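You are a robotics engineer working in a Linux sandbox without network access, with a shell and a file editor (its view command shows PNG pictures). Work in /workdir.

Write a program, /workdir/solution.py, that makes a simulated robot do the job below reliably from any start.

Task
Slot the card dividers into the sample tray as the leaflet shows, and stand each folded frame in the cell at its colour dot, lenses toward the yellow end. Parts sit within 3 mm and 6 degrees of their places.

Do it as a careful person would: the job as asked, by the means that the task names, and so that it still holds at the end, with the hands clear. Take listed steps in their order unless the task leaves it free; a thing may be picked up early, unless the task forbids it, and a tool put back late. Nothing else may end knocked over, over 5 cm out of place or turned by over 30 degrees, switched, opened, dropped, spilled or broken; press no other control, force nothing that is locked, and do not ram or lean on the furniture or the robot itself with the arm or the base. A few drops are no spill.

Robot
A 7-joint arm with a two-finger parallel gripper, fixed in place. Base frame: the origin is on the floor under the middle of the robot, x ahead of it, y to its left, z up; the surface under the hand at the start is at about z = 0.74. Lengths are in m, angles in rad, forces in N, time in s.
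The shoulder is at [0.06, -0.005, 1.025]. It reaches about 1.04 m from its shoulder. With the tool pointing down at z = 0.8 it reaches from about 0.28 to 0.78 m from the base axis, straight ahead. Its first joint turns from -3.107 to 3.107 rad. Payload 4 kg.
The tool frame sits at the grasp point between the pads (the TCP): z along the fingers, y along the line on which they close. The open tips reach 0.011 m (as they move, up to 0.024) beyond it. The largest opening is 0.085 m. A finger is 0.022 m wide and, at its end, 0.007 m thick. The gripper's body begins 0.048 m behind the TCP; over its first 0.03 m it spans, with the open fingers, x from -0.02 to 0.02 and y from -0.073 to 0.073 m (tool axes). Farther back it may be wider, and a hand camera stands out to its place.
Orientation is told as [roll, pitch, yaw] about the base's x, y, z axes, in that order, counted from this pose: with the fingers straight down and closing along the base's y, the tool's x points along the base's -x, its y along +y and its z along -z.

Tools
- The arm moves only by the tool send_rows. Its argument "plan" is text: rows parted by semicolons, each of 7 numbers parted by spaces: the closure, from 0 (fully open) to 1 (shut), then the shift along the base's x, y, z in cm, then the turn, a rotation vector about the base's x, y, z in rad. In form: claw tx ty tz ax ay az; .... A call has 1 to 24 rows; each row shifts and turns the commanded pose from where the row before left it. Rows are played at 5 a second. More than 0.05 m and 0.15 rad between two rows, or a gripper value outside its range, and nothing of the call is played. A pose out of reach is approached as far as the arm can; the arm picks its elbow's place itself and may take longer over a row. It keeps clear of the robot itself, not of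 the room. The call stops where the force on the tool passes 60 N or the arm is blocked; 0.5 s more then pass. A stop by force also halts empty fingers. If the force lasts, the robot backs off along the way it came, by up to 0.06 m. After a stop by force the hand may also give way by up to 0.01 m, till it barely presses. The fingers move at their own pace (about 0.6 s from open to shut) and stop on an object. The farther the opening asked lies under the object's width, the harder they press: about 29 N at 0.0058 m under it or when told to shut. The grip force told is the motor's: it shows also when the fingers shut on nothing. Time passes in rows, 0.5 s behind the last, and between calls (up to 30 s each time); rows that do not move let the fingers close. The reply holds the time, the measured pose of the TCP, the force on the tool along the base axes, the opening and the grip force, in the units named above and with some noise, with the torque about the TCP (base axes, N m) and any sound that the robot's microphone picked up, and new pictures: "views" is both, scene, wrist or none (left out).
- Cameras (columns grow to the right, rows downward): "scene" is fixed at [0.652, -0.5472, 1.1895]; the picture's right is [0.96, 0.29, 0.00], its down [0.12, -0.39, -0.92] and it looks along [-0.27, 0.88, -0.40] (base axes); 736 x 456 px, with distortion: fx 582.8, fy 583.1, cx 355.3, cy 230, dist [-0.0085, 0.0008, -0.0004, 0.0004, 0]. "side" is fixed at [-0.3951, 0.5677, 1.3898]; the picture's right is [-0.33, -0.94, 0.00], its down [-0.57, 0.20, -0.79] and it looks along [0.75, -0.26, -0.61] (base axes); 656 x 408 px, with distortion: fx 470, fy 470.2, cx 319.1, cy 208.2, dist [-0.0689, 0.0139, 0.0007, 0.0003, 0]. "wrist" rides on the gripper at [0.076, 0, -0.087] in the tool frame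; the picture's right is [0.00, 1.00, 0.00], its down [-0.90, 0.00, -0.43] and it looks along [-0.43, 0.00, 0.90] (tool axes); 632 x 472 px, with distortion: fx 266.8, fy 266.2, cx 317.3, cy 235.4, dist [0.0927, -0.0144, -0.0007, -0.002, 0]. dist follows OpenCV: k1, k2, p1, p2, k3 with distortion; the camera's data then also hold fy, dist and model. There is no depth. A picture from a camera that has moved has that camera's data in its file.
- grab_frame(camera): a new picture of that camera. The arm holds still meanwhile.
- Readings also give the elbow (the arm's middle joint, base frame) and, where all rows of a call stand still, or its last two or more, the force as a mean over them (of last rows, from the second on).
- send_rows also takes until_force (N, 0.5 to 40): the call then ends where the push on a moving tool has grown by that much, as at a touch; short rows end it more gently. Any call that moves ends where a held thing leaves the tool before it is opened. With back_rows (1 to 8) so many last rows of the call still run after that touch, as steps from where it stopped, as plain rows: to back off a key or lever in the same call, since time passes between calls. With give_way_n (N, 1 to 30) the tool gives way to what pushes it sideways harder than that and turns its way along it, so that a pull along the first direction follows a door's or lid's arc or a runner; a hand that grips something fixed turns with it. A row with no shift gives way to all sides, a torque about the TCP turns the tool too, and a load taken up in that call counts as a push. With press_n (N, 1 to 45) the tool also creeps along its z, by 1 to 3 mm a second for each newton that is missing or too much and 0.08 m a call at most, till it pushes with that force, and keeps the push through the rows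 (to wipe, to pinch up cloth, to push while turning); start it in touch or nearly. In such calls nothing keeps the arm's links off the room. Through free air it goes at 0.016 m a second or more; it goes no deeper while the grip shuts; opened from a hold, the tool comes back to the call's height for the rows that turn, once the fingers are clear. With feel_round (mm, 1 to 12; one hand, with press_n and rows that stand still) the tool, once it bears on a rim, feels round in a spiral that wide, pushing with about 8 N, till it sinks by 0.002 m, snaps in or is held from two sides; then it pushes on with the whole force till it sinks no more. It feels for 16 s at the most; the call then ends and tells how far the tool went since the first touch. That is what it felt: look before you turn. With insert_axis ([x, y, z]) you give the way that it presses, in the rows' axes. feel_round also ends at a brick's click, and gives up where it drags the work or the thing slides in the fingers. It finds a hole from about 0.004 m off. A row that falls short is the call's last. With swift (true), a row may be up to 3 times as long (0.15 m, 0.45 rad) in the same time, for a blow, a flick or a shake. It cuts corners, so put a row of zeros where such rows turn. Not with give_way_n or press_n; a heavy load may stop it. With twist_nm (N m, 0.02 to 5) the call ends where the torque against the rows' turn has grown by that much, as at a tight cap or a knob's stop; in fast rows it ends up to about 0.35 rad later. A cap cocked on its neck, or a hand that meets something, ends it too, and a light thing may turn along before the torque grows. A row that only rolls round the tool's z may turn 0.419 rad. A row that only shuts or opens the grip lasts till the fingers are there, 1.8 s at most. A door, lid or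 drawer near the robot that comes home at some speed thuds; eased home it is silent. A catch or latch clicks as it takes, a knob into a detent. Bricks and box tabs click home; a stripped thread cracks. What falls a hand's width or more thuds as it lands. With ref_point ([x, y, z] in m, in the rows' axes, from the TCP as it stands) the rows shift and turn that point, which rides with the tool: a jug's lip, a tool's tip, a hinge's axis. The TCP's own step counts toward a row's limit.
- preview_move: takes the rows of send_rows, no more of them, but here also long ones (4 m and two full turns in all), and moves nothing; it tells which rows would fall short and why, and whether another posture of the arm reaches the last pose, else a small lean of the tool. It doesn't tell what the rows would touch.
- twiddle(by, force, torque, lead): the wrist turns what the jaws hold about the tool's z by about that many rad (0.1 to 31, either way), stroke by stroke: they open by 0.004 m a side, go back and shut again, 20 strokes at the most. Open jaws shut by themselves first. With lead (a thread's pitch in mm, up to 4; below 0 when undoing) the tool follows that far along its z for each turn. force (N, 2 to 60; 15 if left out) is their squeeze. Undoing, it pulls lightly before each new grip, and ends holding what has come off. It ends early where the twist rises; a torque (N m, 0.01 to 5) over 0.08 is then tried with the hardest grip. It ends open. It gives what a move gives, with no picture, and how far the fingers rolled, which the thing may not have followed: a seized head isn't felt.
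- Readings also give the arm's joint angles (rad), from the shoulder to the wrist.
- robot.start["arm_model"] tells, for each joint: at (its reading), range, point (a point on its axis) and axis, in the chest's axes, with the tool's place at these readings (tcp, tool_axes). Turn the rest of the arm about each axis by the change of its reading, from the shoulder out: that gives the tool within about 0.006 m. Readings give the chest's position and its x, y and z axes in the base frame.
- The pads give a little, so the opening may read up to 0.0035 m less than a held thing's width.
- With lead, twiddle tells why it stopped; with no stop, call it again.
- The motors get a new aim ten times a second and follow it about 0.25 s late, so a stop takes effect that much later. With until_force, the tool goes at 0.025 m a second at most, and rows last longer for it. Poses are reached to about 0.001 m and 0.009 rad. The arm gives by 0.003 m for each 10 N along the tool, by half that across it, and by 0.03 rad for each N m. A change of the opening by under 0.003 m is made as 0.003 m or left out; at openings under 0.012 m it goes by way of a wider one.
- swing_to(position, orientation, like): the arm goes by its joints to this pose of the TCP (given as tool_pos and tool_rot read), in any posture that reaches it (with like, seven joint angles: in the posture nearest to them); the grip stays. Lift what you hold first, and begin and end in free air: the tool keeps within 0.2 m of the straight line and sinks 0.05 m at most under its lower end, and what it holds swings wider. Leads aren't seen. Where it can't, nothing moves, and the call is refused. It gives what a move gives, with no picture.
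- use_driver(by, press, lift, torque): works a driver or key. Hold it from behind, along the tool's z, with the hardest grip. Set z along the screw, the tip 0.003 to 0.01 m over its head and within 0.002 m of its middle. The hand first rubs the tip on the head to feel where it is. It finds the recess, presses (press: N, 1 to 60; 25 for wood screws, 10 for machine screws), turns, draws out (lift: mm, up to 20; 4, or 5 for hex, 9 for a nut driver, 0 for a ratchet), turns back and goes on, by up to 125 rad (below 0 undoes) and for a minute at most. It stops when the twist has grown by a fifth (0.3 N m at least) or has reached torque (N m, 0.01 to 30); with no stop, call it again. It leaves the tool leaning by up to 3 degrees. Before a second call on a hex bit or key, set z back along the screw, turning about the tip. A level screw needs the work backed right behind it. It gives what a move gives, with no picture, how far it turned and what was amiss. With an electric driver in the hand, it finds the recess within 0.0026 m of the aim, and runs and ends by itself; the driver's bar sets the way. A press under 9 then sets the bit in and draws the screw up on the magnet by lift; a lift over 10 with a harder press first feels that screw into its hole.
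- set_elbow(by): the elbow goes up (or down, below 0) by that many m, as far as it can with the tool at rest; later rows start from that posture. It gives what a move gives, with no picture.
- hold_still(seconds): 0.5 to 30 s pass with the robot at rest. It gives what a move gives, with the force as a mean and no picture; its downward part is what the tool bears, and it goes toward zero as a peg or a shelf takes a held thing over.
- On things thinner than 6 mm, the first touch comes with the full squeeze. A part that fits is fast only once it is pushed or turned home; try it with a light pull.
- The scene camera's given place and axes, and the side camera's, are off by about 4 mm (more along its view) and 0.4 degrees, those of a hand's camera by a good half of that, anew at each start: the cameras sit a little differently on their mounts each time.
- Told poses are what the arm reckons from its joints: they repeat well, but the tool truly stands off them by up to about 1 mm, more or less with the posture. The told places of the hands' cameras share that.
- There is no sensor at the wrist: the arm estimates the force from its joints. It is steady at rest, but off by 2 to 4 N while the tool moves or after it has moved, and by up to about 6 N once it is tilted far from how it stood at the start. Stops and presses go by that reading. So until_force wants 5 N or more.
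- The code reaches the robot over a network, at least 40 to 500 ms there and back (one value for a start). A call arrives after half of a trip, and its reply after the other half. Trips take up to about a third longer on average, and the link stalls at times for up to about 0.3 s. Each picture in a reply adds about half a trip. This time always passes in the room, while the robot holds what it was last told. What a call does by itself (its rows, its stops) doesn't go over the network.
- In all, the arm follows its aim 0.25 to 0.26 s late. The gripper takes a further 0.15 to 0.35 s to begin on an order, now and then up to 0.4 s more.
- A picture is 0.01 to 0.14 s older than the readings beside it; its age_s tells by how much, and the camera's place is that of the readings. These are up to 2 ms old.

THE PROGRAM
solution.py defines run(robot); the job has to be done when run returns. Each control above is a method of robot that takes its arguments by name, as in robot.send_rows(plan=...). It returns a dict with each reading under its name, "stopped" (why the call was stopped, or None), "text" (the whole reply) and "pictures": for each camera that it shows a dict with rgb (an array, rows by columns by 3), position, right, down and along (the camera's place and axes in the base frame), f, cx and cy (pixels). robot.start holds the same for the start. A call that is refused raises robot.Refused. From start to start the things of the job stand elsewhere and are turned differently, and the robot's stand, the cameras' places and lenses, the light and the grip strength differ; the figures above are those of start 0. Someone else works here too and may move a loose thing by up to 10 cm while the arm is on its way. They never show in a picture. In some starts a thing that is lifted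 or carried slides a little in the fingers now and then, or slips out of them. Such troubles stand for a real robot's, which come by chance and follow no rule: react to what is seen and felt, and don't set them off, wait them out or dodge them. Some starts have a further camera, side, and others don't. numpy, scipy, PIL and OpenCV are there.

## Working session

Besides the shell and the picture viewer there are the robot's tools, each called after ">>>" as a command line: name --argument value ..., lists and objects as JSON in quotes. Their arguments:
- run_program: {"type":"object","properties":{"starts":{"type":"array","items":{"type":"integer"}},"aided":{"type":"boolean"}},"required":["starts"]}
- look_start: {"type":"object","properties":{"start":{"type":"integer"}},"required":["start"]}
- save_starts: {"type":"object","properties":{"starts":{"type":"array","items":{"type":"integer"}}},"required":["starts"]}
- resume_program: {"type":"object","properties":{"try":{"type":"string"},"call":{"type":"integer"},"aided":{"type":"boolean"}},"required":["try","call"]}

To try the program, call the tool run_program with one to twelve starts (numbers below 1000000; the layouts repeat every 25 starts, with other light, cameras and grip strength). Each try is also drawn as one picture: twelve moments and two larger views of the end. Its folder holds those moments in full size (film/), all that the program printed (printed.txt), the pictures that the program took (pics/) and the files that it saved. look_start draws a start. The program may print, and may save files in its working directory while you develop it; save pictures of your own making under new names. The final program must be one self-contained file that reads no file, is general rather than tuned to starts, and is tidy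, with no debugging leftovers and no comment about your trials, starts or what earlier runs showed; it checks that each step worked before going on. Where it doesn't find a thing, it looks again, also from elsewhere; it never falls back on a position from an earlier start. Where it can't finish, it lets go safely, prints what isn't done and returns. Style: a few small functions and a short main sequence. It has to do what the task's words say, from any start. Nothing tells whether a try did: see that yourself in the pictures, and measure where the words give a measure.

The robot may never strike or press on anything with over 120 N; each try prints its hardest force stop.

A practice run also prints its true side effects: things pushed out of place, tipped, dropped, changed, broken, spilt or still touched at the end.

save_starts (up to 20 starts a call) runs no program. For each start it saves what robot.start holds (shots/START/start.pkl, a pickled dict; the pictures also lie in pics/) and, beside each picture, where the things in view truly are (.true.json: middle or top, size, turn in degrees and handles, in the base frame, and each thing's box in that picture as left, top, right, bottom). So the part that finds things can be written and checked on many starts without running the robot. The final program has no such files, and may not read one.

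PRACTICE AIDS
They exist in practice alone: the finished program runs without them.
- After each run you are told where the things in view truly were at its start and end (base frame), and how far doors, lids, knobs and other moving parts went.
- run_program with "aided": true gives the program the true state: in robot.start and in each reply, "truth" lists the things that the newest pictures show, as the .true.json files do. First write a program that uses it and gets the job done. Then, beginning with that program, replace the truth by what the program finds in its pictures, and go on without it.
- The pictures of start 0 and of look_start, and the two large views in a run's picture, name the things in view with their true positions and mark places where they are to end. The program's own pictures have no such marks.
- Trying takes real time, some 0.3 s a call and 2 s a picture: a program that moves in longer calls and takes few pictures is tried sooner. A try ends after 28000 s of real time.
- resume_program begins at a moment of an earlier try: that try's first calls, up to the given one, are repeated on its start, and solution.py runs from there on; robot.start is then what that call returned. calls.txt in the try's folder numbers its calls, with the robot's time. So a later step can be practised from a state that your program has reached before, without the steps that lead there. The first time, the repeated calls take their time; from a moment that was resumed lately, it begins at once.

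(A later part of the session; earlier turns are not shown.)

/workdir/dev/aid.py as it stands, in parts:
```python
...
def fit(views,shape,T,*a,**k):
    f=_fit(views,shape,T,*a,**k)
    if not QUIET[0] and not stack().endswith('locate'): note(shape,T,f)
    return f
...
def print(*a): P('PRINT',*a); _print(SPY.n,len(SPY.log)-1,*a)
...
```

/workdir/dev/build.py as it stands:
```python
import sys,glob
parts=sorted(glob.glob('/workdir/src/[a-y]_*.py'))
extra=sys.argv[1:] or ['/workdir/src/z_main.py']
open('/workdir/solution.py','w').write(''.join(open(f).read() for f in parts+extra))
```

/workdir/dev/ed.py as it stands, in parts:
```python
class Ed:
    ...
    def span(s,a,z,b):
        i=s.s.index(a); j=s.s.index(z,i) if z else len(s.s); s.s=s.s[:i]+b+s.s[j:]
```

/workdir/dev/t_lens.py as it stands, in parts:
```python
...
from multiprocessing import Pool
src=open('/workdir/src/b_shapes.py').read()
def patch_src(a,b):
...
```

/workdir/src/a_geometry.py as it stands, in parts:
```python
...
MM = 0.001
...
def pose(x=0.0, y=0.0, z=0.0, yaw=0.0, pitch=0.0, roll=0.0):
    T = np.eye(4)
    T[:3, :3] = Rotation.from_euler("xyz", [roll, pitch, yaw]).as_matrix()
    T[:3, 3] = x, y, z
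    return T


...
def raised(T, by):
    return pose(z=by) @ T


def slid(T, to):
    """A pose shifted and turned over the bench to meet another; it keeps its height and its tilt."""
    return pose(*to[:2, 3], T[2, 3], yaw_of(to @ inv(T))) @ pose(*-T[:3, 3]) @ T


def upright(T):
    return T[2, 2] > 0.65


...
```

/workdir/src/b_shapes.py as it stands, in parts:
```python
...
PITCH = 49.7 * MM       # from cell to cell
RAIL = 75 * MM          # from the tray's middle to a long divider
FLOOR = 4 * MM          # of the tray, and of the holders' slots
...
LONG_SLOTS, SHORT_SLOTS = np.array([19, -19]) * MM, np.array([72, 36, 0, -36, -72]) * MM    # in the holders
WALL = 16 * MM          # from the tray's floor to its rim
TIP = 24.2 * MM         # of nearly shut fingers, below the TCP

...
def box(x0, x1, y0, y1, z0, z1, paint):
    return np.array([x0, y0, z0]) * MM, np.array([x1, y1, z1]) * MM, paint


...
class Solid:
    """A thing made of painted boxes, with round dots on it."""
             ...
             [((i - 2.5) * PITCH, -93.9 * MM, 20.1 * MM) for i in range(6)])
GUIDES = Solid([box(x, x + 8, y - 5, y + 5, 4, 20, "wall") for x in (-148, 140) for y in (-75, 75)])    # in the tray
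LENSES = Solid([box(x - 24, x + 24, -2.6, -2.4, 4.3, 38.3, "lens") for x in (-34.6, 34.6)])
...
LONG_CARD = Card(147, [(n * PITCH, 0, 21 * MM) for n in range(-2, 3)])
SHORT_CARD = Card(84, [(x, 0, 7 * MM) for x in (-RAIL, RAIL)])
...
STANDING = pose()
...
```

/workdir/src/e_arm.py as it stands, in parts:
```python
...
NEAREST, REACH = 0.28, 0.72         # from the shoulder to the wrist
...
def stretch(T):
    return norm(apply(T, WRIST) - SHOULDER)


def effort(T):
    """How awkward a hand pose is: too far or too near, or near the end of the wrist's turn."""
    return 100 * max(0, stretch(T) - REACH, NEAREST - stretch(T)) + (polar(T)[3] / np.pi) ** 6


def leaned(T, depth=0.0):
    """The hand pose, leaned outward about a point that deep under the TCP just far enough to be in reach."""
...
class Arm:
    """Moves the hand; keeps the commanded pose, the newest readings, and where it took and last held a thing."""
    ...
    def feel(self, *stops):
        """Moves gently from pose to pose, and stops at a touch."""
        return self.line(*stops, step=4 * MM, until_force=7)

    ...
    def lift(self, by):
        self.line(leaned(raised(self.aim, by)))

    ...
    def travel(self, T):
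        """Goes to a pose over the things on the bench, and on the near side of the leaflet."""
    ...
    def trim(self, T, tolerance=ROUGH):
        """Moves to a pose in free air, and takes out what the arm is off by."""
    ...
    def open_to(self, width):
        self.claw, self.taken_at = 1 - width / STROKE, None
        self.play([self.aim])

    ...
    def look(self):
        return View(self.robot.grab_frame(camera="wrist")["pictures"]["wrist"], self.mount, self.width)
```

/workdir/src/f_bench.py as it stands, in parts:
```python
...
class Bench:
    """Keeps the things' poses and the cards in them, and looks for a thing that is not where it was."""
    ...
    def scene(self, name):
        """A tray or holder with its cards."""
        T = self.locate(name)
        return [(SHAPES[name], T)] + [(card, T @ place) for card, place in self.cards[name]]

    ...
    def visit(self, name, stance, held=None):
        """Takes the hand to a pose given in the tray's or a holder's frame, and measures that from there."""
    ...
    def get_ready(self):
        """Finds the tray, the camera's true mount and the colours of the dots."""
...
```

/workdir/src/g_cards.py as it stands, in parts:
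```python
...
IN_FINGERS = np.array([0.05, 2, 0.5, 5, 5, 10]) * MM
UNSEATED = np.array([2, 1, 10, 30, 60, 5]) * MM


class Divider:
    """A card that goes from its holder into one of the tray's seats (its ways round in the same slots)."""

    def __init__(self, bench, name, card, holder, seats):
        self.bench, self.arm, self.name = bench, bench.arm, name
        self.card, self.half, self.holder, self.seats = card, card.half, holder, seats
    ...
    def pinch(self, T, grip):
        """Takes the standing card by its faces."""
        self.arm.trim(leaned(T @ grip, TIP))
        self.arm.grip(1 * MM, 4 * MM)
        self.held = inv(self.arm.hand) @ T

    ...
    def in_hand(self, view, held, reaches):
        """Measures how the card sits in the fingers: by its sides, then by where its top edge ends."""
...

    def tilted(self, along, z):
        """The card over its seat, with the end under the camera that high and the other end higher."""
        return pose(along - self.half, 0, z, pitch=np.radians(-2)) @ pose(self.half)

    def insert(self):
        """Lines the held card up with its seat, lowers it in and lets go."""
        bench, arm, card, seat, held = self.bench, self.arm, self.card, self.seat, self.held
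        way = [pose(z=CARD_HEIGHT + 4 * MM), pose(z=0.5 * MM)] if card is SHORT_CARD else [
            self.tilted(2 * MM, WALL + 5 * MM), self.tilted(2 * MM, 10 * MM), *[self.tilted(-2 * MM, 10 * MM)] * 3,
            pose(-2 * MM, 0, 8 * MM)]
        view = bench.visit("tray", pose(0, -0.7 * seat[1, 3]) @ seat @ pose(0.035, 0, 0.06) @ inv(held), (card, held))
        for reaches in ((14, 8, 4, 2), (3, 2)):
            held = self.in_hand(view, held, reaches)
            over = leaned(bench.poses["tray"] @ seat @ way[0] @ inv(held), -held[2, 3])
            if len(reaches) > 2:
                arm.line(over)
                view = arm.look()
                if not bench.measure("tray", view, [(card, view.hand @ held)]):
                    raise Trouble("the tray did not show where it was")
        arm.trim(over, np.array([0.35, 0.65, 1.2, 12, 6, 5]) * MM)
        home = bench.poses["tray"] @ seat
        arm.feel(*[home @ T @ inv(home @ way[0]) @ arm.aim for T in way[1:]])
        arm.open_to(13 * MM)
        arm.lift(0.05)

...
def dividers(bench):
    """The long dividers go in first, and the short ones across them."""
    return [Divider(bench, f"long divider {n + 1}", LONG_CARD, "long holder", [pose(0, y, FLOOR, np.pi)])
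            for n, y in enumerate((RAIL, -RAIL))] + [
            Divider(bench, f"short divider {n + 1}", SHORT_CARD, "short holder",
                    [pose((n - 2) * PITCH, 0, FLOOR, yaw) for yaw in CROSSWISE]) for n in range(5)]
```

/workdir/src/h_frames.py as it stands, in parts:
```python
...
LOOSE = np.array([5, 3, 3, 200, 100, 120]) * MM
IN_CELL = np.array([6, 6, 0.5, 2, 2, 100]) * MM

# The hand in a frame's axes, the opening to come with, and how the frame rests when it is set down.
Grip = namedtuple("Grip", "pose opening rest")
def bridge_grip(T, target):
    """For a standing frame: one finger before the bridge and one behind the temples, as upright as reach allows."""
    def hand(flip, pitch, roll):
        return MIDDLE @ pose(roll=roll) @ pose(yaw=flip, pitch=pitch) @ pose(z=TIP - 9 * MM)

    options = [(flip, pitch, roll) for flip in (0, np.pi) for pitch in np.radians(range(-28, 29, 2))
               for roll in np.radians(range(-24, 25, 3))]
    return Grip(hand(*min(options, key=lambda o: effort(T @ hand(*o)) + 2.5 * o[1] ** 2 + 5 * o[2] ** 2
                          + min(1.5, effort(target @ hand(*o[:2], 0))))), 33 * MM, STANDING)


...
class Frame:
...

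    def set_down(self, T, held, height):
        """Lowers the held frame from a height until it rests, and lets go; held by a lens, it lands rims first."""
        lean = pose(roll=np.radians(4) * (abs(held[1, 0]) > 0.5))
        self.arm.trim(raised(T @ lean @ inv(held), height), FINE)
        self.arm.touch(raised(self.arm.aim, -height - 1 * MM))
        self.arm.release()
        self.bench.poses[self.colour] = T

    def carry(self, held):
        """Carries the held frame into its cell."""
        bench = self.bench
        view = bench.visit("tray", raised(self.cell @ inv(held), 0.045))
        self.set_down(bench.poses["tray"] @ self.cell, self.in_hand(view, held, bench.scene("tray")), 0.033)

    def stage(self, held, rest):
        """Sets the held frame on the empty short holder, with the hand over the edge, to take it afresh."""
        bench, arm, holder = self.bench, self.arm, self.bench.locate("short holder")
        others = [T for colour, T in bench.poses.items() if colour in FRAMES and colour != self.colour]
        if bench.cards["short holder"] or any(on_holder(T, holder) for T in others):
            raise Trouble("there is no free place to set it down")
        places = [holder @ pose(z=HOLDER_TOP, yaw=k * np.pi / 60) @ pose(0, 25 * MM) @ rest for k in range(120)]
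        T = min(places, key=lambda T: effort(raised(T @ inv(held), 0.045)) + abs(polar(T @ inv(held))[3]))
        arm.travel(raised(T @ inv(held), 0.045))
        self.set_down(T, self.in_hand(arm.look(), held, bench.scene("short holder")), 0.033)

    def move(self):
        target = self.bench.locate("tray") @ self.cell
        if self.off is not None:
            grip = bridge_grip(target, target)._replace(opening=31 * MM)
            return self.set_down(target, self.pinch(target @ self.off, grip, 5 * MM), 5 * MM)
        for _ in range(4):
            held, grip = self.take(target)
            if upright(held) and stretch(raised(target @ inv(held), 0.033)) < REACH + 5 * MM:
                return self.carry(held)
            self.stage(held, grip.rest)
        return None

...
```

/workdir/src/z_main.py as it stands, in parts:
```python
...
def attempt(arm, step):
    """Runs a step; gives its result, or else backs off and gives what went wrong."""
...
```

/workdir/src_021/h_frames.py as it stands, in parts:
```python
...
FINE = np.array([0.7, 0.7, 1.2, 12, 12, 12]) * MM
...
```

View /workdir/v/m.jpg

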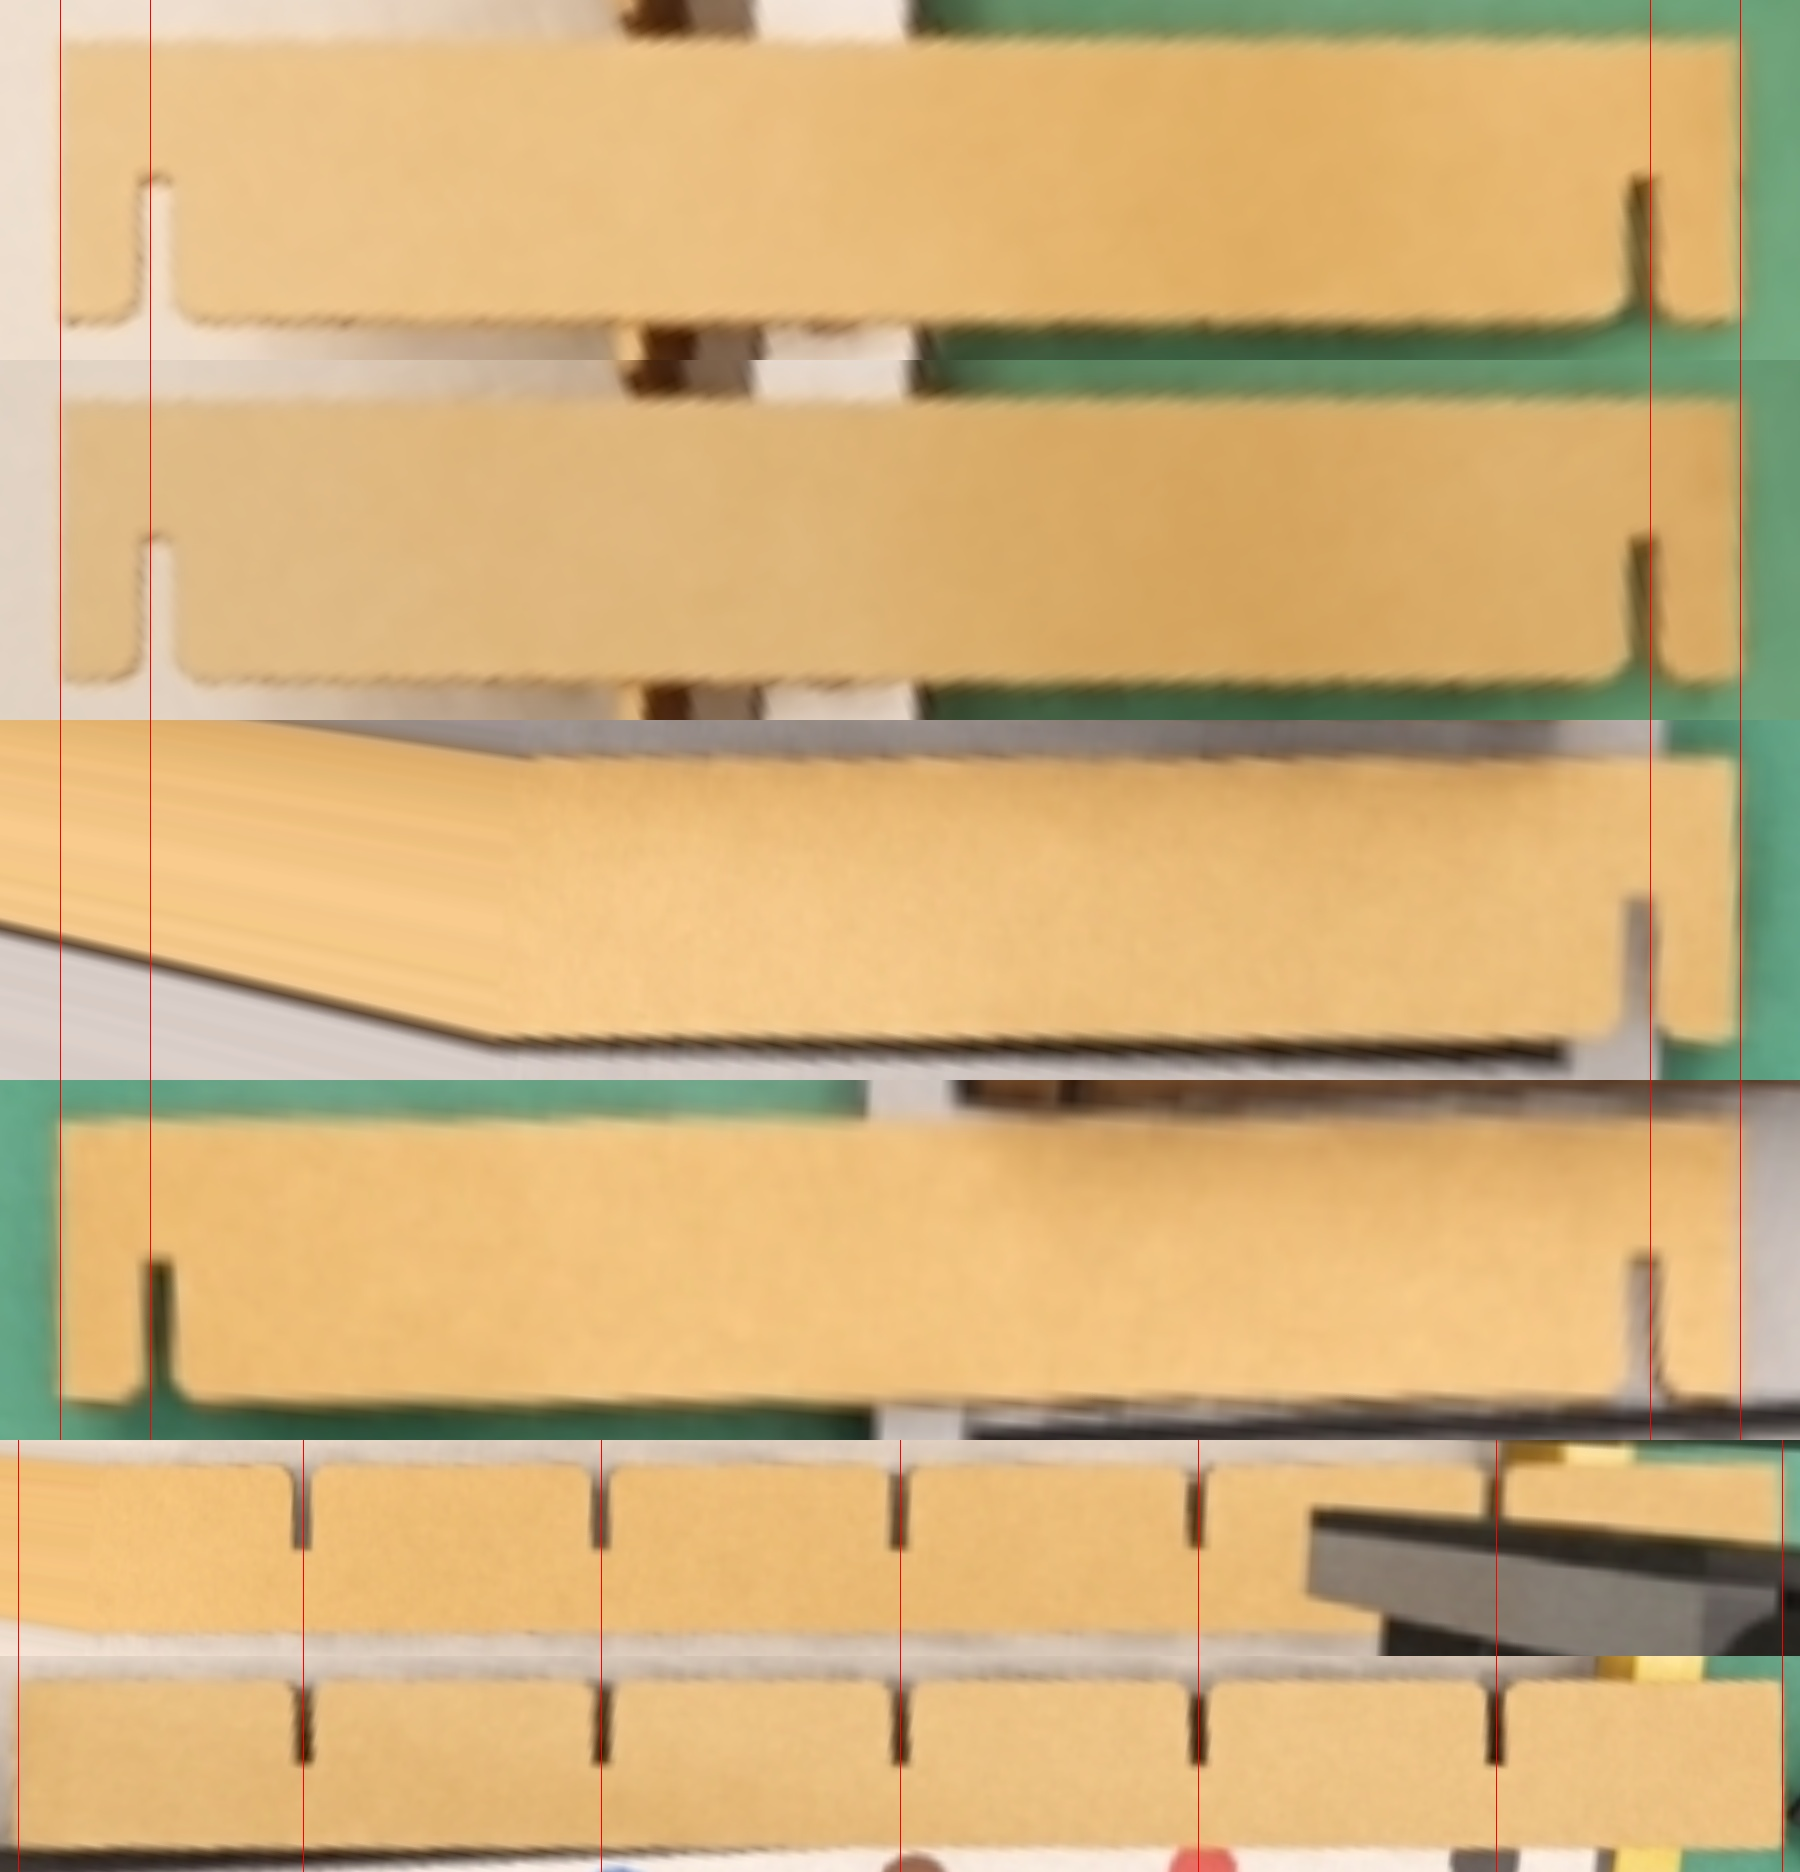

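```bash
cd /workdir/dev; PYTHONPATH=. python3 - <<'EOF'
from ed import Ed
with Ed('src/b_shapes.py') as r:
    r("RAIL = 75 * MM          #","RAIL = 74.3 * MM        #")
    r("""GUIDES = Solid([box(x, x + 8, y - 5, y + 5, 4, 20, "wall") for x in (-148, 140) for y in (-75, 75)])    # in the tray""",
      """GUIDES = Solid([box(x, x + 8, y, y + 11, 4, 20, "wall") for x in (-148, 140) for y in (-80, 69)])   # in the tray""")
    r("""WALL = 16 * MM          # from the tray's floor to its rim
""","")
with Ed('src/g_cards.py') as r:
    r("""UNSEATED = np.array([2, 1, 10, 30, 60, 5]) * MM
""","""UNSEATED = np.array([2, 1, 10, 30, 60, 5]) * MM
# A card's way into its seat, leg by leg (mm): its shift along, the heights of the end under the camera and of the
# far end, and that one's shift aside. A long card's near end goes in and to the wall; the far end feels for its slot.
WAYS_IN = {SHORT_CARD: [[(0, 32, 32, 0)], [(0, 0.5, 0.5, 0)]],
           LONG_CARD: [[(2, 21, 31, 0)], [(2, 10, 20, 0)], [(-2, 10, 20, 0)],
                       [(-2, 10, 14.5 - k / 2, 3.5 * side) for k, side in enumerate((0, 1, 1, 0, -1, -1, 0))]
                       + [(-2, 8, 8, 0)]]}
""")
    r.span("    def tilted(self, along, z):","        view = bench.visit(\"tray\", pose(0, -0.7",'''    def over_seat(self, stop):
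        """The card's pose at a stop on its way in."""
        along, near, far, aside = np.array(stop) * MM
        end = pose(along - self.half, 0, near, aside / 2 / self.half, (near - far) / 2 / self.half)
        return self.bench.poses["tray"] @ self.seat @ end @ pose(self.half)

    def insert(self):
        """Lines the held card up with its seat, lowers it in and lets go."""
        bench, arm, card, seat, held, way = self.bench, self.arm, self.card, self.seat, self.held, WAYS_IN[self.card]
''')
    r("""leaned(bench.poses["tray"] @ seat @ way[0] @ inv(held), -held[2, 3])""","""leaned(self.over_seat(way[0][0]) @ inv(held), -held[2, 3])""")
    r("""        home = bench.poses["tray"] @ seat
        arm.feel(*[home @ T @ inv(home @ way[0]) @ arm.aim for T in way[1:]])
""","""        for before, leg in zip(way, way[1:]):
            arm.feel(*[self.over_seat(stop) @ inv(self.over_seat(before[-1])) @ arm.aim for stop in leg])
""")
with Ed('src/h_frames.py') as r:
    r("""min(1.5, effort(target @ hand(*o[:2], 0))))), 33 * MM, STANDING)""","""min(1.5, effort(raised(target, HOVER) @ hand(*o[:2], 0))))), 33 * MM, STANDING)""")
    r("""IN_CELL = np.array([6, 6, 0.5, 2, 2, 100]) * MM
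""","""IN_CELL = np.array([6, 6, 0.5, 2, 2, 100]) * MM
HOVER = 33 * MM     # a frame is set down from this height
""")
    r("""    def set_down(self, T, held, height):""","""    def set_down(self, T, held, height=HOVER):""")
    r("""        self.arm.trim(raised(T @ lean @ inv(held), height), FINE)""","""        self.arm.trim(leaned(raised(T @ lean @ inv(held), height), -held[2, 3]), FINE)""")
    r("""self.in_hand(view, held, bench.scene("tray")), 0.033)""","""self.in_hand(view, held, bench.scene("tray")))""")
    r("""bench.scene("short holder")), 0.033)""","""bench.scene("short holder")))""")
    r("""            if upright(held) and stretch(raised(target @ inv(held), 0.033)) < REACH + 5 * MM:
""","""            square = upright(held) and abs(held[1, 2]) < 0.14
            if square and stretch(raised(target @ inv(held), HOVER)) < REACH + 15 * MM:
""")
EOF
cat ed.py; sed -n '/def over_seat/,/def move/p' ../src/g_cards.py; grep -n WALL ../src/*.py
```

```text
class Ed:
    def __init__(s,p): s.p='/workdir/'+p; s.s=open(s.p).read()
    def __enter__(s): return s
    def __exit__(s,t,*a):
        if t is None: open(s.p,'w').write(s.s)
    def __call__(s,a,b):
        assert s.s.count(a)==1,(a,s.s.count(a)); s.s=s.s.replace(a,b)
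    def span(s,a,z,b):
        i=s.s.index(a); j=s.s.index(z,i) if z else len(s.s); s.s=s.s[:i]+b+s.s[j:]
    def over_seat(self, stop):
        """The card's pose at a stop on its way in."""
        along, near, far, aside = np.array(stop) * MM
        end = pose(along - self.half, 0, near, aside / 2 / self.half, (near - far) / 2 / self.half)
        return self.bench.poses["tray"] @ self.seat @ end @ pose(self.half)

    def insert(self):
        """Lines the held card up with its seat, lowers it in and lets go."""
        bench, arm, card, seat, held, way = self.bench, self.arm, self.card, self.seat, self.held, WAYS_IN[self.card]
        view = bench.visit("tray", pose(0, -0.7 * seat[1, 3]) @ seat @ pose(0.035, 0, 0.06) @ inv(held), (card, held))
        for reaches in ((14, 8, 4, 2), (3, 2)):
            held = self.in_hand(view, held, reaches)
            over = leaned(self.over_seat(way[0][0]) @ inv(held), -held[2, 3])
            if len(reaches) > 2:
                arm.line(over)
                view = arm.look()
                if not bench.measure("tray", view, [(card, view.hand @ held)]):
                    raise Trouble("the tray did not show where it was")
        arm.trim(over, np.array([0.35, 0.65, 1.2, 12, 6, 5]) * MM)
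        for before, leg in zip(way, way[1:]):
            arm.feel(*[self.over_seat(stop) @ inv(self.over_seat(before[-1])) @ arm.aim for stop in leg])
        arm.open_to(13 * MM)
        arm.lift(0.05)

    def move(self):
```

```bash
cd /workdir; cat > dev/x_far.py <<'EOF'

# long cards only, with a deliberate yaw error at the far end (practice only)
_over = Divider.over_seat; ERR = [0]
def over_seat(d, stop): return _over(d, (*stop[:3], stop[3] + ERR[0]))
Divider.over_seat = over_seat
def _run(robot):
    arm = Arm(robot); bench = Bench(arm); bench.get_ready()
    for d, errs in zip(dividers(bench), ((3, -3, 0), (-3.5, 3.5, 0))):
        for k, e in enumerate(errs):
            ERR[0] = e
            why = attempt(arm, d.move)[1]; ok = attempt(arm, d.is_home)[0]
            print('RESULT', d.name, e, ok, why)
            if ok and k < len(errs) - 1:
                bench.cards['tray'].pop(); T = bench.poses['tray'] @ d.seat
                T = slid(T, fit([arm.look()], d.card, T, bench.scene('tray'), UNSEATED * [1, 2, .1, 1, .1, 2], (6, 4, 2)).pose)
                g = inv(d.held); arm.open_to(13 * MM); arm.travel(raised(T @ g, 0.03)); arm.trim(leaned(raised(T @ g, 0.03), TIP + .04))
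                d.pinch(T, g); arm.lift(0.05)
                d.move = (lambda d: lambda: d.insert())(d)
            else: d.__dict__.pop('move', None)
EOF
python3 dev/build.py src/z_main.py dev/aid.py dev/x_far.py
```

```text
(no output)
```

>>> run_program --starts '[138,119,24,110]' --aided true

```text
start 138: the program crashed; ended at 392 s after 187 calls; force stops 1, the hardest at 60 N; side effects: wj tray is still touched; picture: runs/041_start138/film.png
truly, at the start (base frame, m): sample tray middle [0.416, 0.476, 0.75], turned -35.0 degrees; long card divider middle [0.215, 0.333, 0.758], turned -52.0 degrees; long card divider middle [0.245, 0.356, 0.758], turned -52.0 degrees; short card divider middle [0.117, 0.771, 0.758], turned 41.0 degrees; short card divider middle [0.141, 0.744, 0.758], turned 41.0 degrees; short card divider middle [0.165, 0.717, 0.758], turned 41.0 degrees; short card divider middle [0.189, 0.69, 0.758], turned 41.0 degrees; short card divider middle [0.213, 0.663, 0.758], turned 41.0 degrees; sample frame middle [0.693, 0.249, 0.761], turned 107.0 degrees; sample frame middle [0.444, 0.181, 0.761], turned -139.0 degrees; sample frame middle [0.757, 0.15, 0.761], turned -116.0 degrees; sample frame middle [0.562, 0.095, 0.761], turned -169.0 degrees; sample frame middle [0.594, 0.313, 0.761], turned 25.0 degrees; sample frame middle [0.472, 0.148, 0.761], turned -128.0 degrees; long divider holder middle [0.23, 0.345, 0.746], turned -52.0 degrees; right temple middle [0.445, 0.175, 0.766], turned to 0.0 degrees (shut 0.0, open 90.0)
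truly, at the end (base frame, m): sample tray middle [0.411, 0.465, 0.75], turned -37.0 degrees; long card divider middle [0.462, 0.527, 0.758], turned 143.0 degrees; long card divider middle [0.373, 0.408, 0.758], turned -37.0 degrees; short card divider middle [0.117, 0.771, 0.758], turned 41.0 degrees; short card divider middle [0.141, 0.744, 0.758], turned 41.0 degrees; short card divider middle [0.165, 0.717, 0.758], turned 41.0 degrees; short card divider middle [0.189, 0.69, 0.758], turned 41.0 degrees; short card divider middle [0.213, 0.663, 0.758], turned 41.0 degrees; sample frame middle [0.693, 0.249, 0.761], turned 107.0 degrees; sample frame middle [0.444, 0.181, 0.761], turned -139.0 degrees; sample frame middle [0.757, 0.15, 0.761], turned -116.0 degrees; sample frame middle [0.562, 0.095, 0.761], turned -169.0 degrees; sample frame middle [0.594, 0.313, 0.761], turned 25.0 degrees; sample frame middle [0.472, 0.148, 0.761], turned -128.0 degrees; left temple middle [0.585, 0.325, 0.766], turned to 8.0 degrees (shut 8.0, open 90.0); right temple middle [0.596, 0.319, 0.766], turned to 0.0 degrees (shut 0.0, open 90.0)
truly, parts that move: right temple turns from 0 (shut) to 90 (open) degrees: 0 at the start, 0 to 0 on the way, 0 at the end; left temple turns from 8 (shut) to 90 (open) degrees: 8 at the start, 8 to 8 on the way, 8 at the end
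55 17 RESULT long divider 1 3 True None
84 21 RESULT long divider 1 -3 True None
111 25 RESULT long divider 1 0 True None
133 30 RESULT long divider 2 -3.5 False None
139 33 FOUND 0.94 541 [  1 -71  19   0   0 179]  [ 0.14  1.17 -0.96] yaw -0.2 tilt 0/0
139 33 TAKE x -21 roll 0 d 12[ 0.96  0.52  0.79  1.52  0.01 -0.  ]
174 38 HOME long divider 2 True
174 38 RESULT long divider 2 3.5 True None
187 39 TROUBLE pinch/grip the fingers missed it
again ['long divider 2'] dots True pics 40 calls 187 time 392.1
Traceback (most recent call last):
  File "solution.py", line 1600, in run
    try: _run(SPY)
         ~~~~^^^^^
  File "solution.py", line 1623, in _run
    d.pinch(T, g); arm.lift(0.05)
    ~~~~~~~^^^^^^
  File "solution.py", line 1220, in pinch
    self.arm.grip(1 * MM, 4 * MM)
    ~~~~~~~~~~~~~^^^^^^^^^^^^^^^^
  File "solution.py", line 814, in grip
    raise Trouble("the fingers missed it")
<run_path>.Trouble: the fingers missed it

start 119: the program ran to its end; ended at 324 s after 147 calls; force stops 0; side effects: none; picture: runs/041_start119/film.png
truly, at the start (base frame, m): sample tray middle [0.587, 0.464, 0.75], turned -54.0 degrees; long card divider middle [0.433, 0.307, 0.758], turned -38.0 degrees; long card divider middle [0.457, 0.337, 0.758], turned -38.0 degrees; short card divider middle [0.255, 0.672, 0.758], turned 43.0 degrees; short card divider middle [0.28, 0.646, 0.758], turned 43.0 degrees; short card divider middle [0.304, 0.62, 0.758], turned 43.0 degrees; short card divider middle [0.329, 0.593, 0.758], turned 43.0 degrees; short card divider middle [0.354, 0.567, 0.758], turned 43.0 degrees; sample frame middle [0.744, 0.315, 0.761], turned -122.0 degrees; sample frame middle [0.629, 0.189, 0.761], turned 46.0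 degrees; sample frame middle [0.892, 0.14, 0.761], turned -24.0 degrees; sample frame middle [0.746, -0.006, 0.761], turned -35.0 degrees; sample frame middle [0.779, 0.247, 0.761], turned 36.0 degrees; sample frame middle [0.68, 0.128, 0.761], turned 67.0 degrees; left temple middle [0.616, 0.197, 0.766], turned to 8.0 degrees (shut 8.0, open 90.0); right temple middle [0.627, 0.195, 0.766], turned to 0.0 degrees (shut 0.0, open 90.0)
truly, at the end (base frame, m): sample tray middle [0.587, 0.46, 0.75], turned -54.0 degrees; long card divider middle [0.652, 0.503, 0.766], turned -53.0 degrees; long card divider middle [0.534, 0.417, 0.758], turned -54.0 degrees; short card divider middle [0.255, 0.672, 0.758], turned 43.0 degrees; short card divider middle [0.28, 0.646, 0.758], turned 43.0 degrees; short card divider middle [0.304, 0.62, 0.758], turned 43.0 degrees; short card divider middle [0.329, 0.593, 0.758], turned 43.0 degrees; short card divider middle [0.354, 0.567, 0.758], turned 43.0 degrees; sample frame middle [0.744, 0.315, 0.761], turned -122.0 degrees; sample frame middle [0.629, 0.189, 0.761], turned 46.0 degrees; sample frame middle [0.892, 0.14, 0.761], turned -24.0 degrees; sample frame middle [0.746, -0.006, 0.761], turned -35.0 degrees; sample frame middle [0.779, 0.247, 0.761], turned 36.0 degrees; sample frame middle [0.68, 0.128, 0.761], turned 67.0 degrees; long divider holder middle [0.444, 0.321, 0.746], turned -38.0 degrees; left temple middle [0.616, 0.197, 0.766], turned to 8.0 degrees (shut 8.0, open 90.0)
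truly, parts that move: left temple turns from 8 (shut) to 90 (open) degrees: 8 at the start, 8 to 8 on the way, 8 at the end; right temple turns from 0 (shut) to 90 (open) degrees: 0 at the start, 0 to 0 on the way, 0 at the end
51 17 RESULT long divider 1 3 False None
57 20 FOUND 0.74 301 [  10   64   38  108   -9 -174]  [  9.28 -10.48  13.06] yaw -4.4 tilt 108/3
57 20 TAKE x 0 roll 20 d 12[ 0.69  0.75  0.8  -1.54 -0.16 -0.91]
67 21 TROUBLE recover/take/grip the fingers missed it
71 22 RESULT long divider 1 -3 False the fingers missed it
76 24 TROUBLE recover/find/travel the arm did not get there
79 25 RESULT long divider 1 0 False the arm did not get there
100 30 RESULT long divider 2 -3.5 True None
126 34 RESULT long divider 2 3.5 True None
147 38 RESULT long divider 2 0 True None
again ['long divider 1', 'long divider 1'] dots True pics 39 calls 147 time 322.8

start 24: the program crashed; ended at 159 s after 68 calls; force stops 1, the hardest at 60 N; side effects: none; picture: runs/041_start24/film.png
truly, at the start (base frame, m): sample tray middle [0.396, 0.455, 0.75], turned -58.0 degrees; long card divider middle [0.295, 0.244, 0.758], turned -38.0 degrees; long card divider middle [0.319, 0.273, 0.758], turned -38.0 degrees; short card divider middle [0.168, 0.743, 0.758], turned 53.0 degrees; short card divider middle [0.196, 0.722, 0.758], turned 53.0 degrees; short card divider middle [0.225, 0.7, 0.758], turned 53.0 degrees; short card divider middle [0.254, 0.679, 0.758], turned 53.0 degrees; short card divider middle [0.283, 0.657, 0.758], turned 53.0 degrees; sample frame middle [0.617, 0.338, 0.761], turned -136.0 degrees; sample frame middle [0.49, 0.174, 0.761], turned -133.0 degrees; sample frame middle [0.689, 0.169, 0.761], turned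 129.0 degrees; sample frame middle [0.657, 0.009, 0.761], turned 59.0 degrees; sample frame middle [0.63, 0.29, 0.761], turned 42.0 degrees; sample frame middle [0.56, 0.114, 0.761], turned -148.0 degrees; right temple middle [0.491, 0.167, 0.766], turned to 0.0 degrees (shut 0.0, open 90.0); left temple middle [0.503, 0.166, 0.766], turned to 8.0 degrees (shut 8.0, open 90.0)
truly, at the end (base frame, m): sample tray middle [0.396, 0.454, 0.75], turned -58.0 degrees; long card divider middle [0.467, 0.494, 0.758], turned -58.0 degrees; long card divider middle [0.319, 0.273, 0.758], turned -38.0 degrees; short card divider middle [0.168, 0.743, 0.758], turned 53.0 degrees; short card divider middle [0.196, 0.722, 0.758], turned 53.0 degrees; short card divider middle [0.225, 0.7, 0.758], turned 53.0 degrees; short card divider middle [0.254, 0.679, 0.758], turned 53.0 degrees; short card divider middle [0.283, 0.657, 0.758], turned 53.0 degrees; sample frame middle [0.617, 0.338, 0.761], turned -136.0 degrees; sample frame middle [0.49, 0.174, 0.761], turned -133.0 degrees; sample frame middle [0.689, 0.169, 0.761], turned 129.0 degrees; sample frame middle [0.657, 0.009, 0.761], turned 59.0 degrees; sample frame middle [0.63, 0.29, 0.761], turned 42.0 degrees; sample frame middle [0.56, 0.114, 0.761], turned -148.0 degrees; right temple middle [0.618, 0.331, 0.766], turned to 0.0 degrees (shut 0.0, open 90.0); left temple middle [0.629, 0.329, 0.766], turned to 8.0 degrees (shut 8.0, open 90.0)
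truly, parts that move: right temple turns from 0 (shut) to 90 (open) degrees: 0 at the start, 0 to 0 on the way, 0 at the end; left temple turns from 8 (shut) to 90 (open) degrees: 8 at the start, 8 to 8 on the way, 8 at the end
55 17 RESULT long divider 1 3 True None
68 18 TROUBLE lift it slipped out of the fingers
again [] dots True pics 19 calls 68 time 158.5
Traceback (most recent call last):
  File "solution.py", line 1600, in run
    try: _run(SPY)
         ~~~~^^^^^
  File "solution.py", line 1623, in _run
    d.pinch(T, g); arm.lift(0.05)
                   ~~~~~~~~^^^^^^
  File "solution.py", line 761, in lift
    self.line(leaned(raised(self.aim, by)))
    ~~~~~~~~~^^^^^^^^^^^^^^^^^^^^^^^^^^^^^^
  File "solution.py", line 748, in line
    return self.play(poses[1:], **options)
           ~~~~~~~~~^^^^^^^^^^^^^^^^^^^^^^
  File "solution.py", line 736, in play
    raise Trouble("it slipped out of the fingers")
<run_path>.Trouble: it slipped out of the fingers

start 110: the program ran to its end; ended at 393 s after 218 calls; force stops 0; side effects: none; picture: runs/041_start110/film.png
truly, at the start (base frame, m): sample tray middle [0.556, -0.029, 0.75], turned -88.0 degrees; long card divider middle [0.345, -0.019, 0.758], turned -103.0 degrees; long card divider middle [0.382, -0.028, 0.758], turned -103.0 degrees; short card divider middle [0.638, 0.326, 0.758], turned -19.0 degrees; short card divider middle [0.627, 0.292, 0.758], turned -19.0 degrees; short card divider middle [0.615, 0.258, 0.758], turned -19.0 degrees; short card divider middle [0.603, 0.224, 0.758], turned -19.0 degrees; short card divider middle [0.592, 0.19, 0.758], turned -19.0 degrees; sample frame middle [0.655, -0.351, 0.761], turned 174.0 degrees; sample frame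 middle [0.378, -0.268, 0.761], turned -151.0 degrees; sample frame middle [0.731, -0.471, 0.761], turned -119.0 degrees; sample frame middle [0.506, -0.496, 0.761], turned 76.0 degrees; sample frame middle [0.684, -0.273, 0.761], turned -164.0 degrees; sample frame middle [0.479, -0.37, 0.761], turned -163.0 degrees; long divider holder middle [0.364, -0.024, 0.746], turned -103.0 degrees; right temple middle [0.682, -0.279, 0.766], turned to 0.0 degrees (shut 0.0, open 90.0)
truly, at the end (base frame, m): sample tray middle [0.531, -0.039, 0.75], turned -92.0 degrees; long card divider middle [0.463, -0.04, 0.758], turned 88.0 degrees; long card divider middle [0.612, -0.046, 0.758], turned 88.0 degrees; short card divider middle [0.638, 0.326, 0.758], turned -19.0 degrees; short card divider middle [0.627, 0.292, 0.758], turned -19.0 degrees; short card divider middle [0.615, 0.258, 0.758], turned -19.0 degrees; short card divider middle [0.603, 0.224, 0.758], turned -19.0 degrees; short card divider middle [0.592, 0.19, 0.758], turned -19.0 degrees; sample frame middle [0.655, -0.351, 0.761], turned 174.0 degrees; sample frame middle [0.378, -0.268, 0.761], turned -151.0 degrees; sample frame middle [0.731, -0.471, 0.761], turned -119.0 degrees; sample frame middle [0.506, -0.496, 0.761], turned 76.0 degrees; sample frame middle [0.684, -0.273, 0.761], turned -164.0 degrees; sample frame middle [0.479, -0.37, 0.761], turned -163.0 degrees; long divider holder middle [0.363, -0.024, 0.746], turned -103.0 degrees; right temple middle [0.377, -0.274, 0.766], turned to 0.0 degrees (shut 0.0, open 90.0)
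truly, parts that move: right temple turns from 0 (shut) to 90 (open) degrees: 0 at the start, 0 to 0 on the way, 0 at the end; left temple turns from 8 (shut) to 90 (open) degrees: 8 at the start, 8 to 8 on the way, 8 at the end
51 17 RESULT long divider 1 3 True None
86 28 SEARCH insert/visit/locate 9 []
100 31 RESULT long divider 1 -3 True None
126 35 RESULT long divider 1 0 True None
148 40 RESULT long divider 2 -3.5 True None
179 44 RESULT long divider 2 3.5 False None
185 47 FOUND 0.83 573 [   1  -71   17    1    0 -179]  [ 0.16 -0.39  0.52] yaw 0.1 tilt 1/0
185 47 TAKE x -21 roll 0 d 12[-0.15  0.41  0.78 -1.44 -0.    0.02]
218 52 HOME long divider 2 True
218 52 RESULT long divider 2 0 True None
again ['long divider 2'] dots True pics 53 calls 218 time 393.0
```

```bash
cd /workdir/dev; awk '$1>=36 && $1<=80' ../runs/041_start119/log.txt | cut -c1-420 | grep -v "find \(tray\|lhold\|shold\)"; python3 sf.py 041_start119 18,19,20,21 1.3 lcard
```

```text
36 14 take/pinch/grip/open_to z 40.0 F [0.2, 3.0, -0.1] w 2.4 None 
39 15 insert/visit tray 1.00 1.00 356 d [-1.29 -0.48  0.37 -0.04 -0.14 -0.02] true 0.6 0.8 -0.4 yaw 0.4 tilt 0
39 15 insert/visit tray 1.00 1.00 356 d [-1.29 -0.48  0.38 -0.04 -0.14 -0.02] true 0.6 0.8 -0.4 yaw 0.4 tilt 0
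39 15 insert/in_hand lcard 0.92 1.00 110 d [ 0.    0.66  0.13 -0.01  0.1   0.09] true [-0.16  0.1   0.01] yaw 0.0 tilt 4/4
41 16 insert tray 0.98 1.00 80 d [-0.14 -0.28  0.35 -0.04 -0.01  0.04] true 0.8 1.1 -0.3 yaw 0.4 tilt 0
41 16 insert tray 0.98 1.00 80 d [-0.14 -0.28  0.34 -0.04 -0.01  0.04] true 0.8 1.1 -0.3 yaw 0.4 tilt 0
41 16 insert/in_hand lcard 0.96 1.00 120 d [ 0.    0.06  0.15 -0.    0.08  0.04] true [ 0.62 -0.13  0.57] yaw 0.4 tilt 11/11
45 16 insert/feel z 53.2 F [1.4, 2.3, 2.7] w 2.4 None 
46 16 insert/feel z 53.3 F [-1.7, 4.0, 4.1] w 2.4 None 
47 16 insert/feel z 51.7 F [-1.6, 2.4, 6.0] w 2.4 None 
51 17 is_home/is_home/visit tray 0.83 0.82 268 d [0.55 0.16 0.08 0.08 0.   0.02] true 0.2 0.9 -0.1 yaw 0.4 tilt 0
51 17 is_home/is_home/visit tray 0.83 0.83 265 d [0.55 0.16 0.08 0.08 0.   0.01] true 0.2 0.9 -0.1 yaw 0.4 tilt 0
51 17 is_home/is_home lcard 0.34 0.80 132 d [-0.62  2.39  1.85  1.33 -0.93  0.14] true [2.55 0.03 6.11] yaw 1.2 tilt 2/3
51 17 is_home/is_home lcard 0.56 0.60 204 d [-0.97  2.95 -1.39  0.51 -0.46  0.55] true [ 3.43 -0.88  1.77] yaw 0.8 tilt 3/3
51 17 is_home/is_home lcard 0.31 0.60 121 d [-1.52  2.13 -3.59  1.83 -3.52  0.19] true [3.49 0.4  3.97] yaw 1.2 tilt 2/3
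51 17 is_home/is_home lcard 0.81 0.60 299 d [ 2.27  0.65  1.47  0.81 -6.28  0.1 ] true [-0.06  1.39 -8.45] yaw 1.2 tilt 6/3
51 17 HOME long divider 1 False
51 17 PRINT RESULT long divider 1 3 False None
51 17 MOVE long divider 1
57 20 recover/find lcard 0.74 1.00 301 d [-14.5   19.37  41.48 107.79  -9.39   4.75] true [  9.28 -10.48  13.06] yaw -4.4 tilt 108/3
57 20 PRINT FOUND 0.74 301 [  10   64   38  108   -9 -174]  [  9.28 -10.48  13.06] yaw -4.4 tilt 108/3
57 20 PRINT TAKE x 0 roll 20 d 12[ 0.69  0.75  0.8  -1.54 -0.16 -0.91]
61 21 recover/take lcard 0.50 0.67 412 d [ 0.21 -0.07  0.04  0.5   5.51  3.98] true [  9.64   9.9  -12.25] yaw -0.4 tilt 71/3
64 21 recover/take/touch/feel z 60.5 F [-0.7, 2.2, 2.9] w 26.0 None 
65 21 recover/take/touch z 58.6 F [-1.1, 3.6, 2.8] w 26.0 None 
66 21 recover/take/grip/open_to z 58.8 F [-1.0, 3.4, 2.8] w 0.0 None 
67 21 recover/take/grip/open_to z 58.8 F [-1.0, 3.5, 2.8] w 26.0 None 
67 21 PRINT TROUBLE recover/take/grip the fingers missed it
71 22 is_home/is_home/visit tray 0.84 0.82 266 d [-0.37 -1.21  0.04  0.07 -0.    0.07] true 0.0 1.5 -0.0 yaw 0.4 tilt 0
71 22 is_home/is_home/visit tray 0.85 0.82 268 d [-0.37 -1.21  0.04  0.07 -0.    0.07] true 0.0 1.5 -0.0 yaw 0.4 tilt 0
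71 22 is_home/is_home lcard 0.35 1.00 138 d [-0.83  2.44  1.52  1.03 -1.24  0.09] true [ 3.08 -0.7   6.44] yaw 1.3 tilt 2/3
71 22 is_home/is_home lcard 0.76 0.60 275 d [-1.22  2.67  0.98  0.38 -1.79  0.5 ] true [ 4.18 -1.23 -0.7 ] yaw 0.9 tilt 5/3
71 22 is_home/is_home lcard 0.36 0.20 142 d [-0.86  1.68 -1.57  1.42 -4.27  0.18] true [3.13 0.09 1.96] yaw 1.2 tilt 2/3
71 22 is_home/is_home lcard 0.91 1.00 308 d [-1.76  2.54 -6.02  0.15 -5.17  0.43] true [ 4.73 -1.15 -1.35] yaw 0.9 tilt 5/3
71 22 HOME long divider 1 False
71 22 PRINT RESULT long divider 1 -3 False the fingers missed it
71 22 MOVE long divider 1
76 24 recover/find/travel SHORT time_s: 210.8 tool_pos: [0.5359, 0.3958, 0.9113] tool_rot: [0.0, 0.0, -1.924] contact_force: [0.6, 0.6, -0.7] torque: [-0.25, 0.15, -0.26] grip_width: 0.026 grasp_force: 0.0 joint angles: [0.302, 1.363, -1.81, 0.963, -1.611, -1.883, 3.061] elbow: [0.4561, 0.1101, 1.1181] out of reach, approached as far as the arm can: row 7 (row [0.302, 1.363, -1.81, 0.963, -1.611, -1.883, 3.061]
76 24 PRINT TROUBLE recover/find/travel the arm did not get there
79 25 is_home/is_home/visit tray 0.85 0.83 271 d [-0.22  0.01 -0.38  0.06 -0.    0.03] true 0.3 1.5 0.4 yaw 0.3 tilt 0
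79 25 is_home/is_home/visit tray 0.86 0.83 272 d [-0.22  0.   -0.39  0.06 -0.    0.03] true 0.3 1.5 0.4 yaw 0.3 tilt 0
79 25 is_home/is_home lcard 0.35 0.60 136 d [-0.1   2.22  2.21  0.99 -1.35  0.11] true [ 2.12 -0.5   5.76] yaw 1.2 tilt 2/3
79 25 is_home/is_home lcard 0.83 0.60 300 d [ 2.19  0.88  7.37  0.88 -3.19  0.13] true [ 0.5   0.61 -7.  ] yaw 1.2 tilt 6/3
79 25 is_home/is_home lcard 0.34 0.20 130 d [-0.79  1.78 -1.86  1.88 -4.11  0.17] true [2.77 0.13 2.27] yaw 1.2 tilt 2/3
79 25 is_home/is_home lcard 0.83 0.60 299 d [ 2.37  0.72  0.64  0.91 -6.09  0.14] true [-0.14  0.77 -7.6 ] yaw 1.2 tilt 6/3
79 25 HOME long divider 1 False
79 25 PRINT RESULT long divider 1 0 False the arm did not get there
79 25 MOVE long divider 2
```

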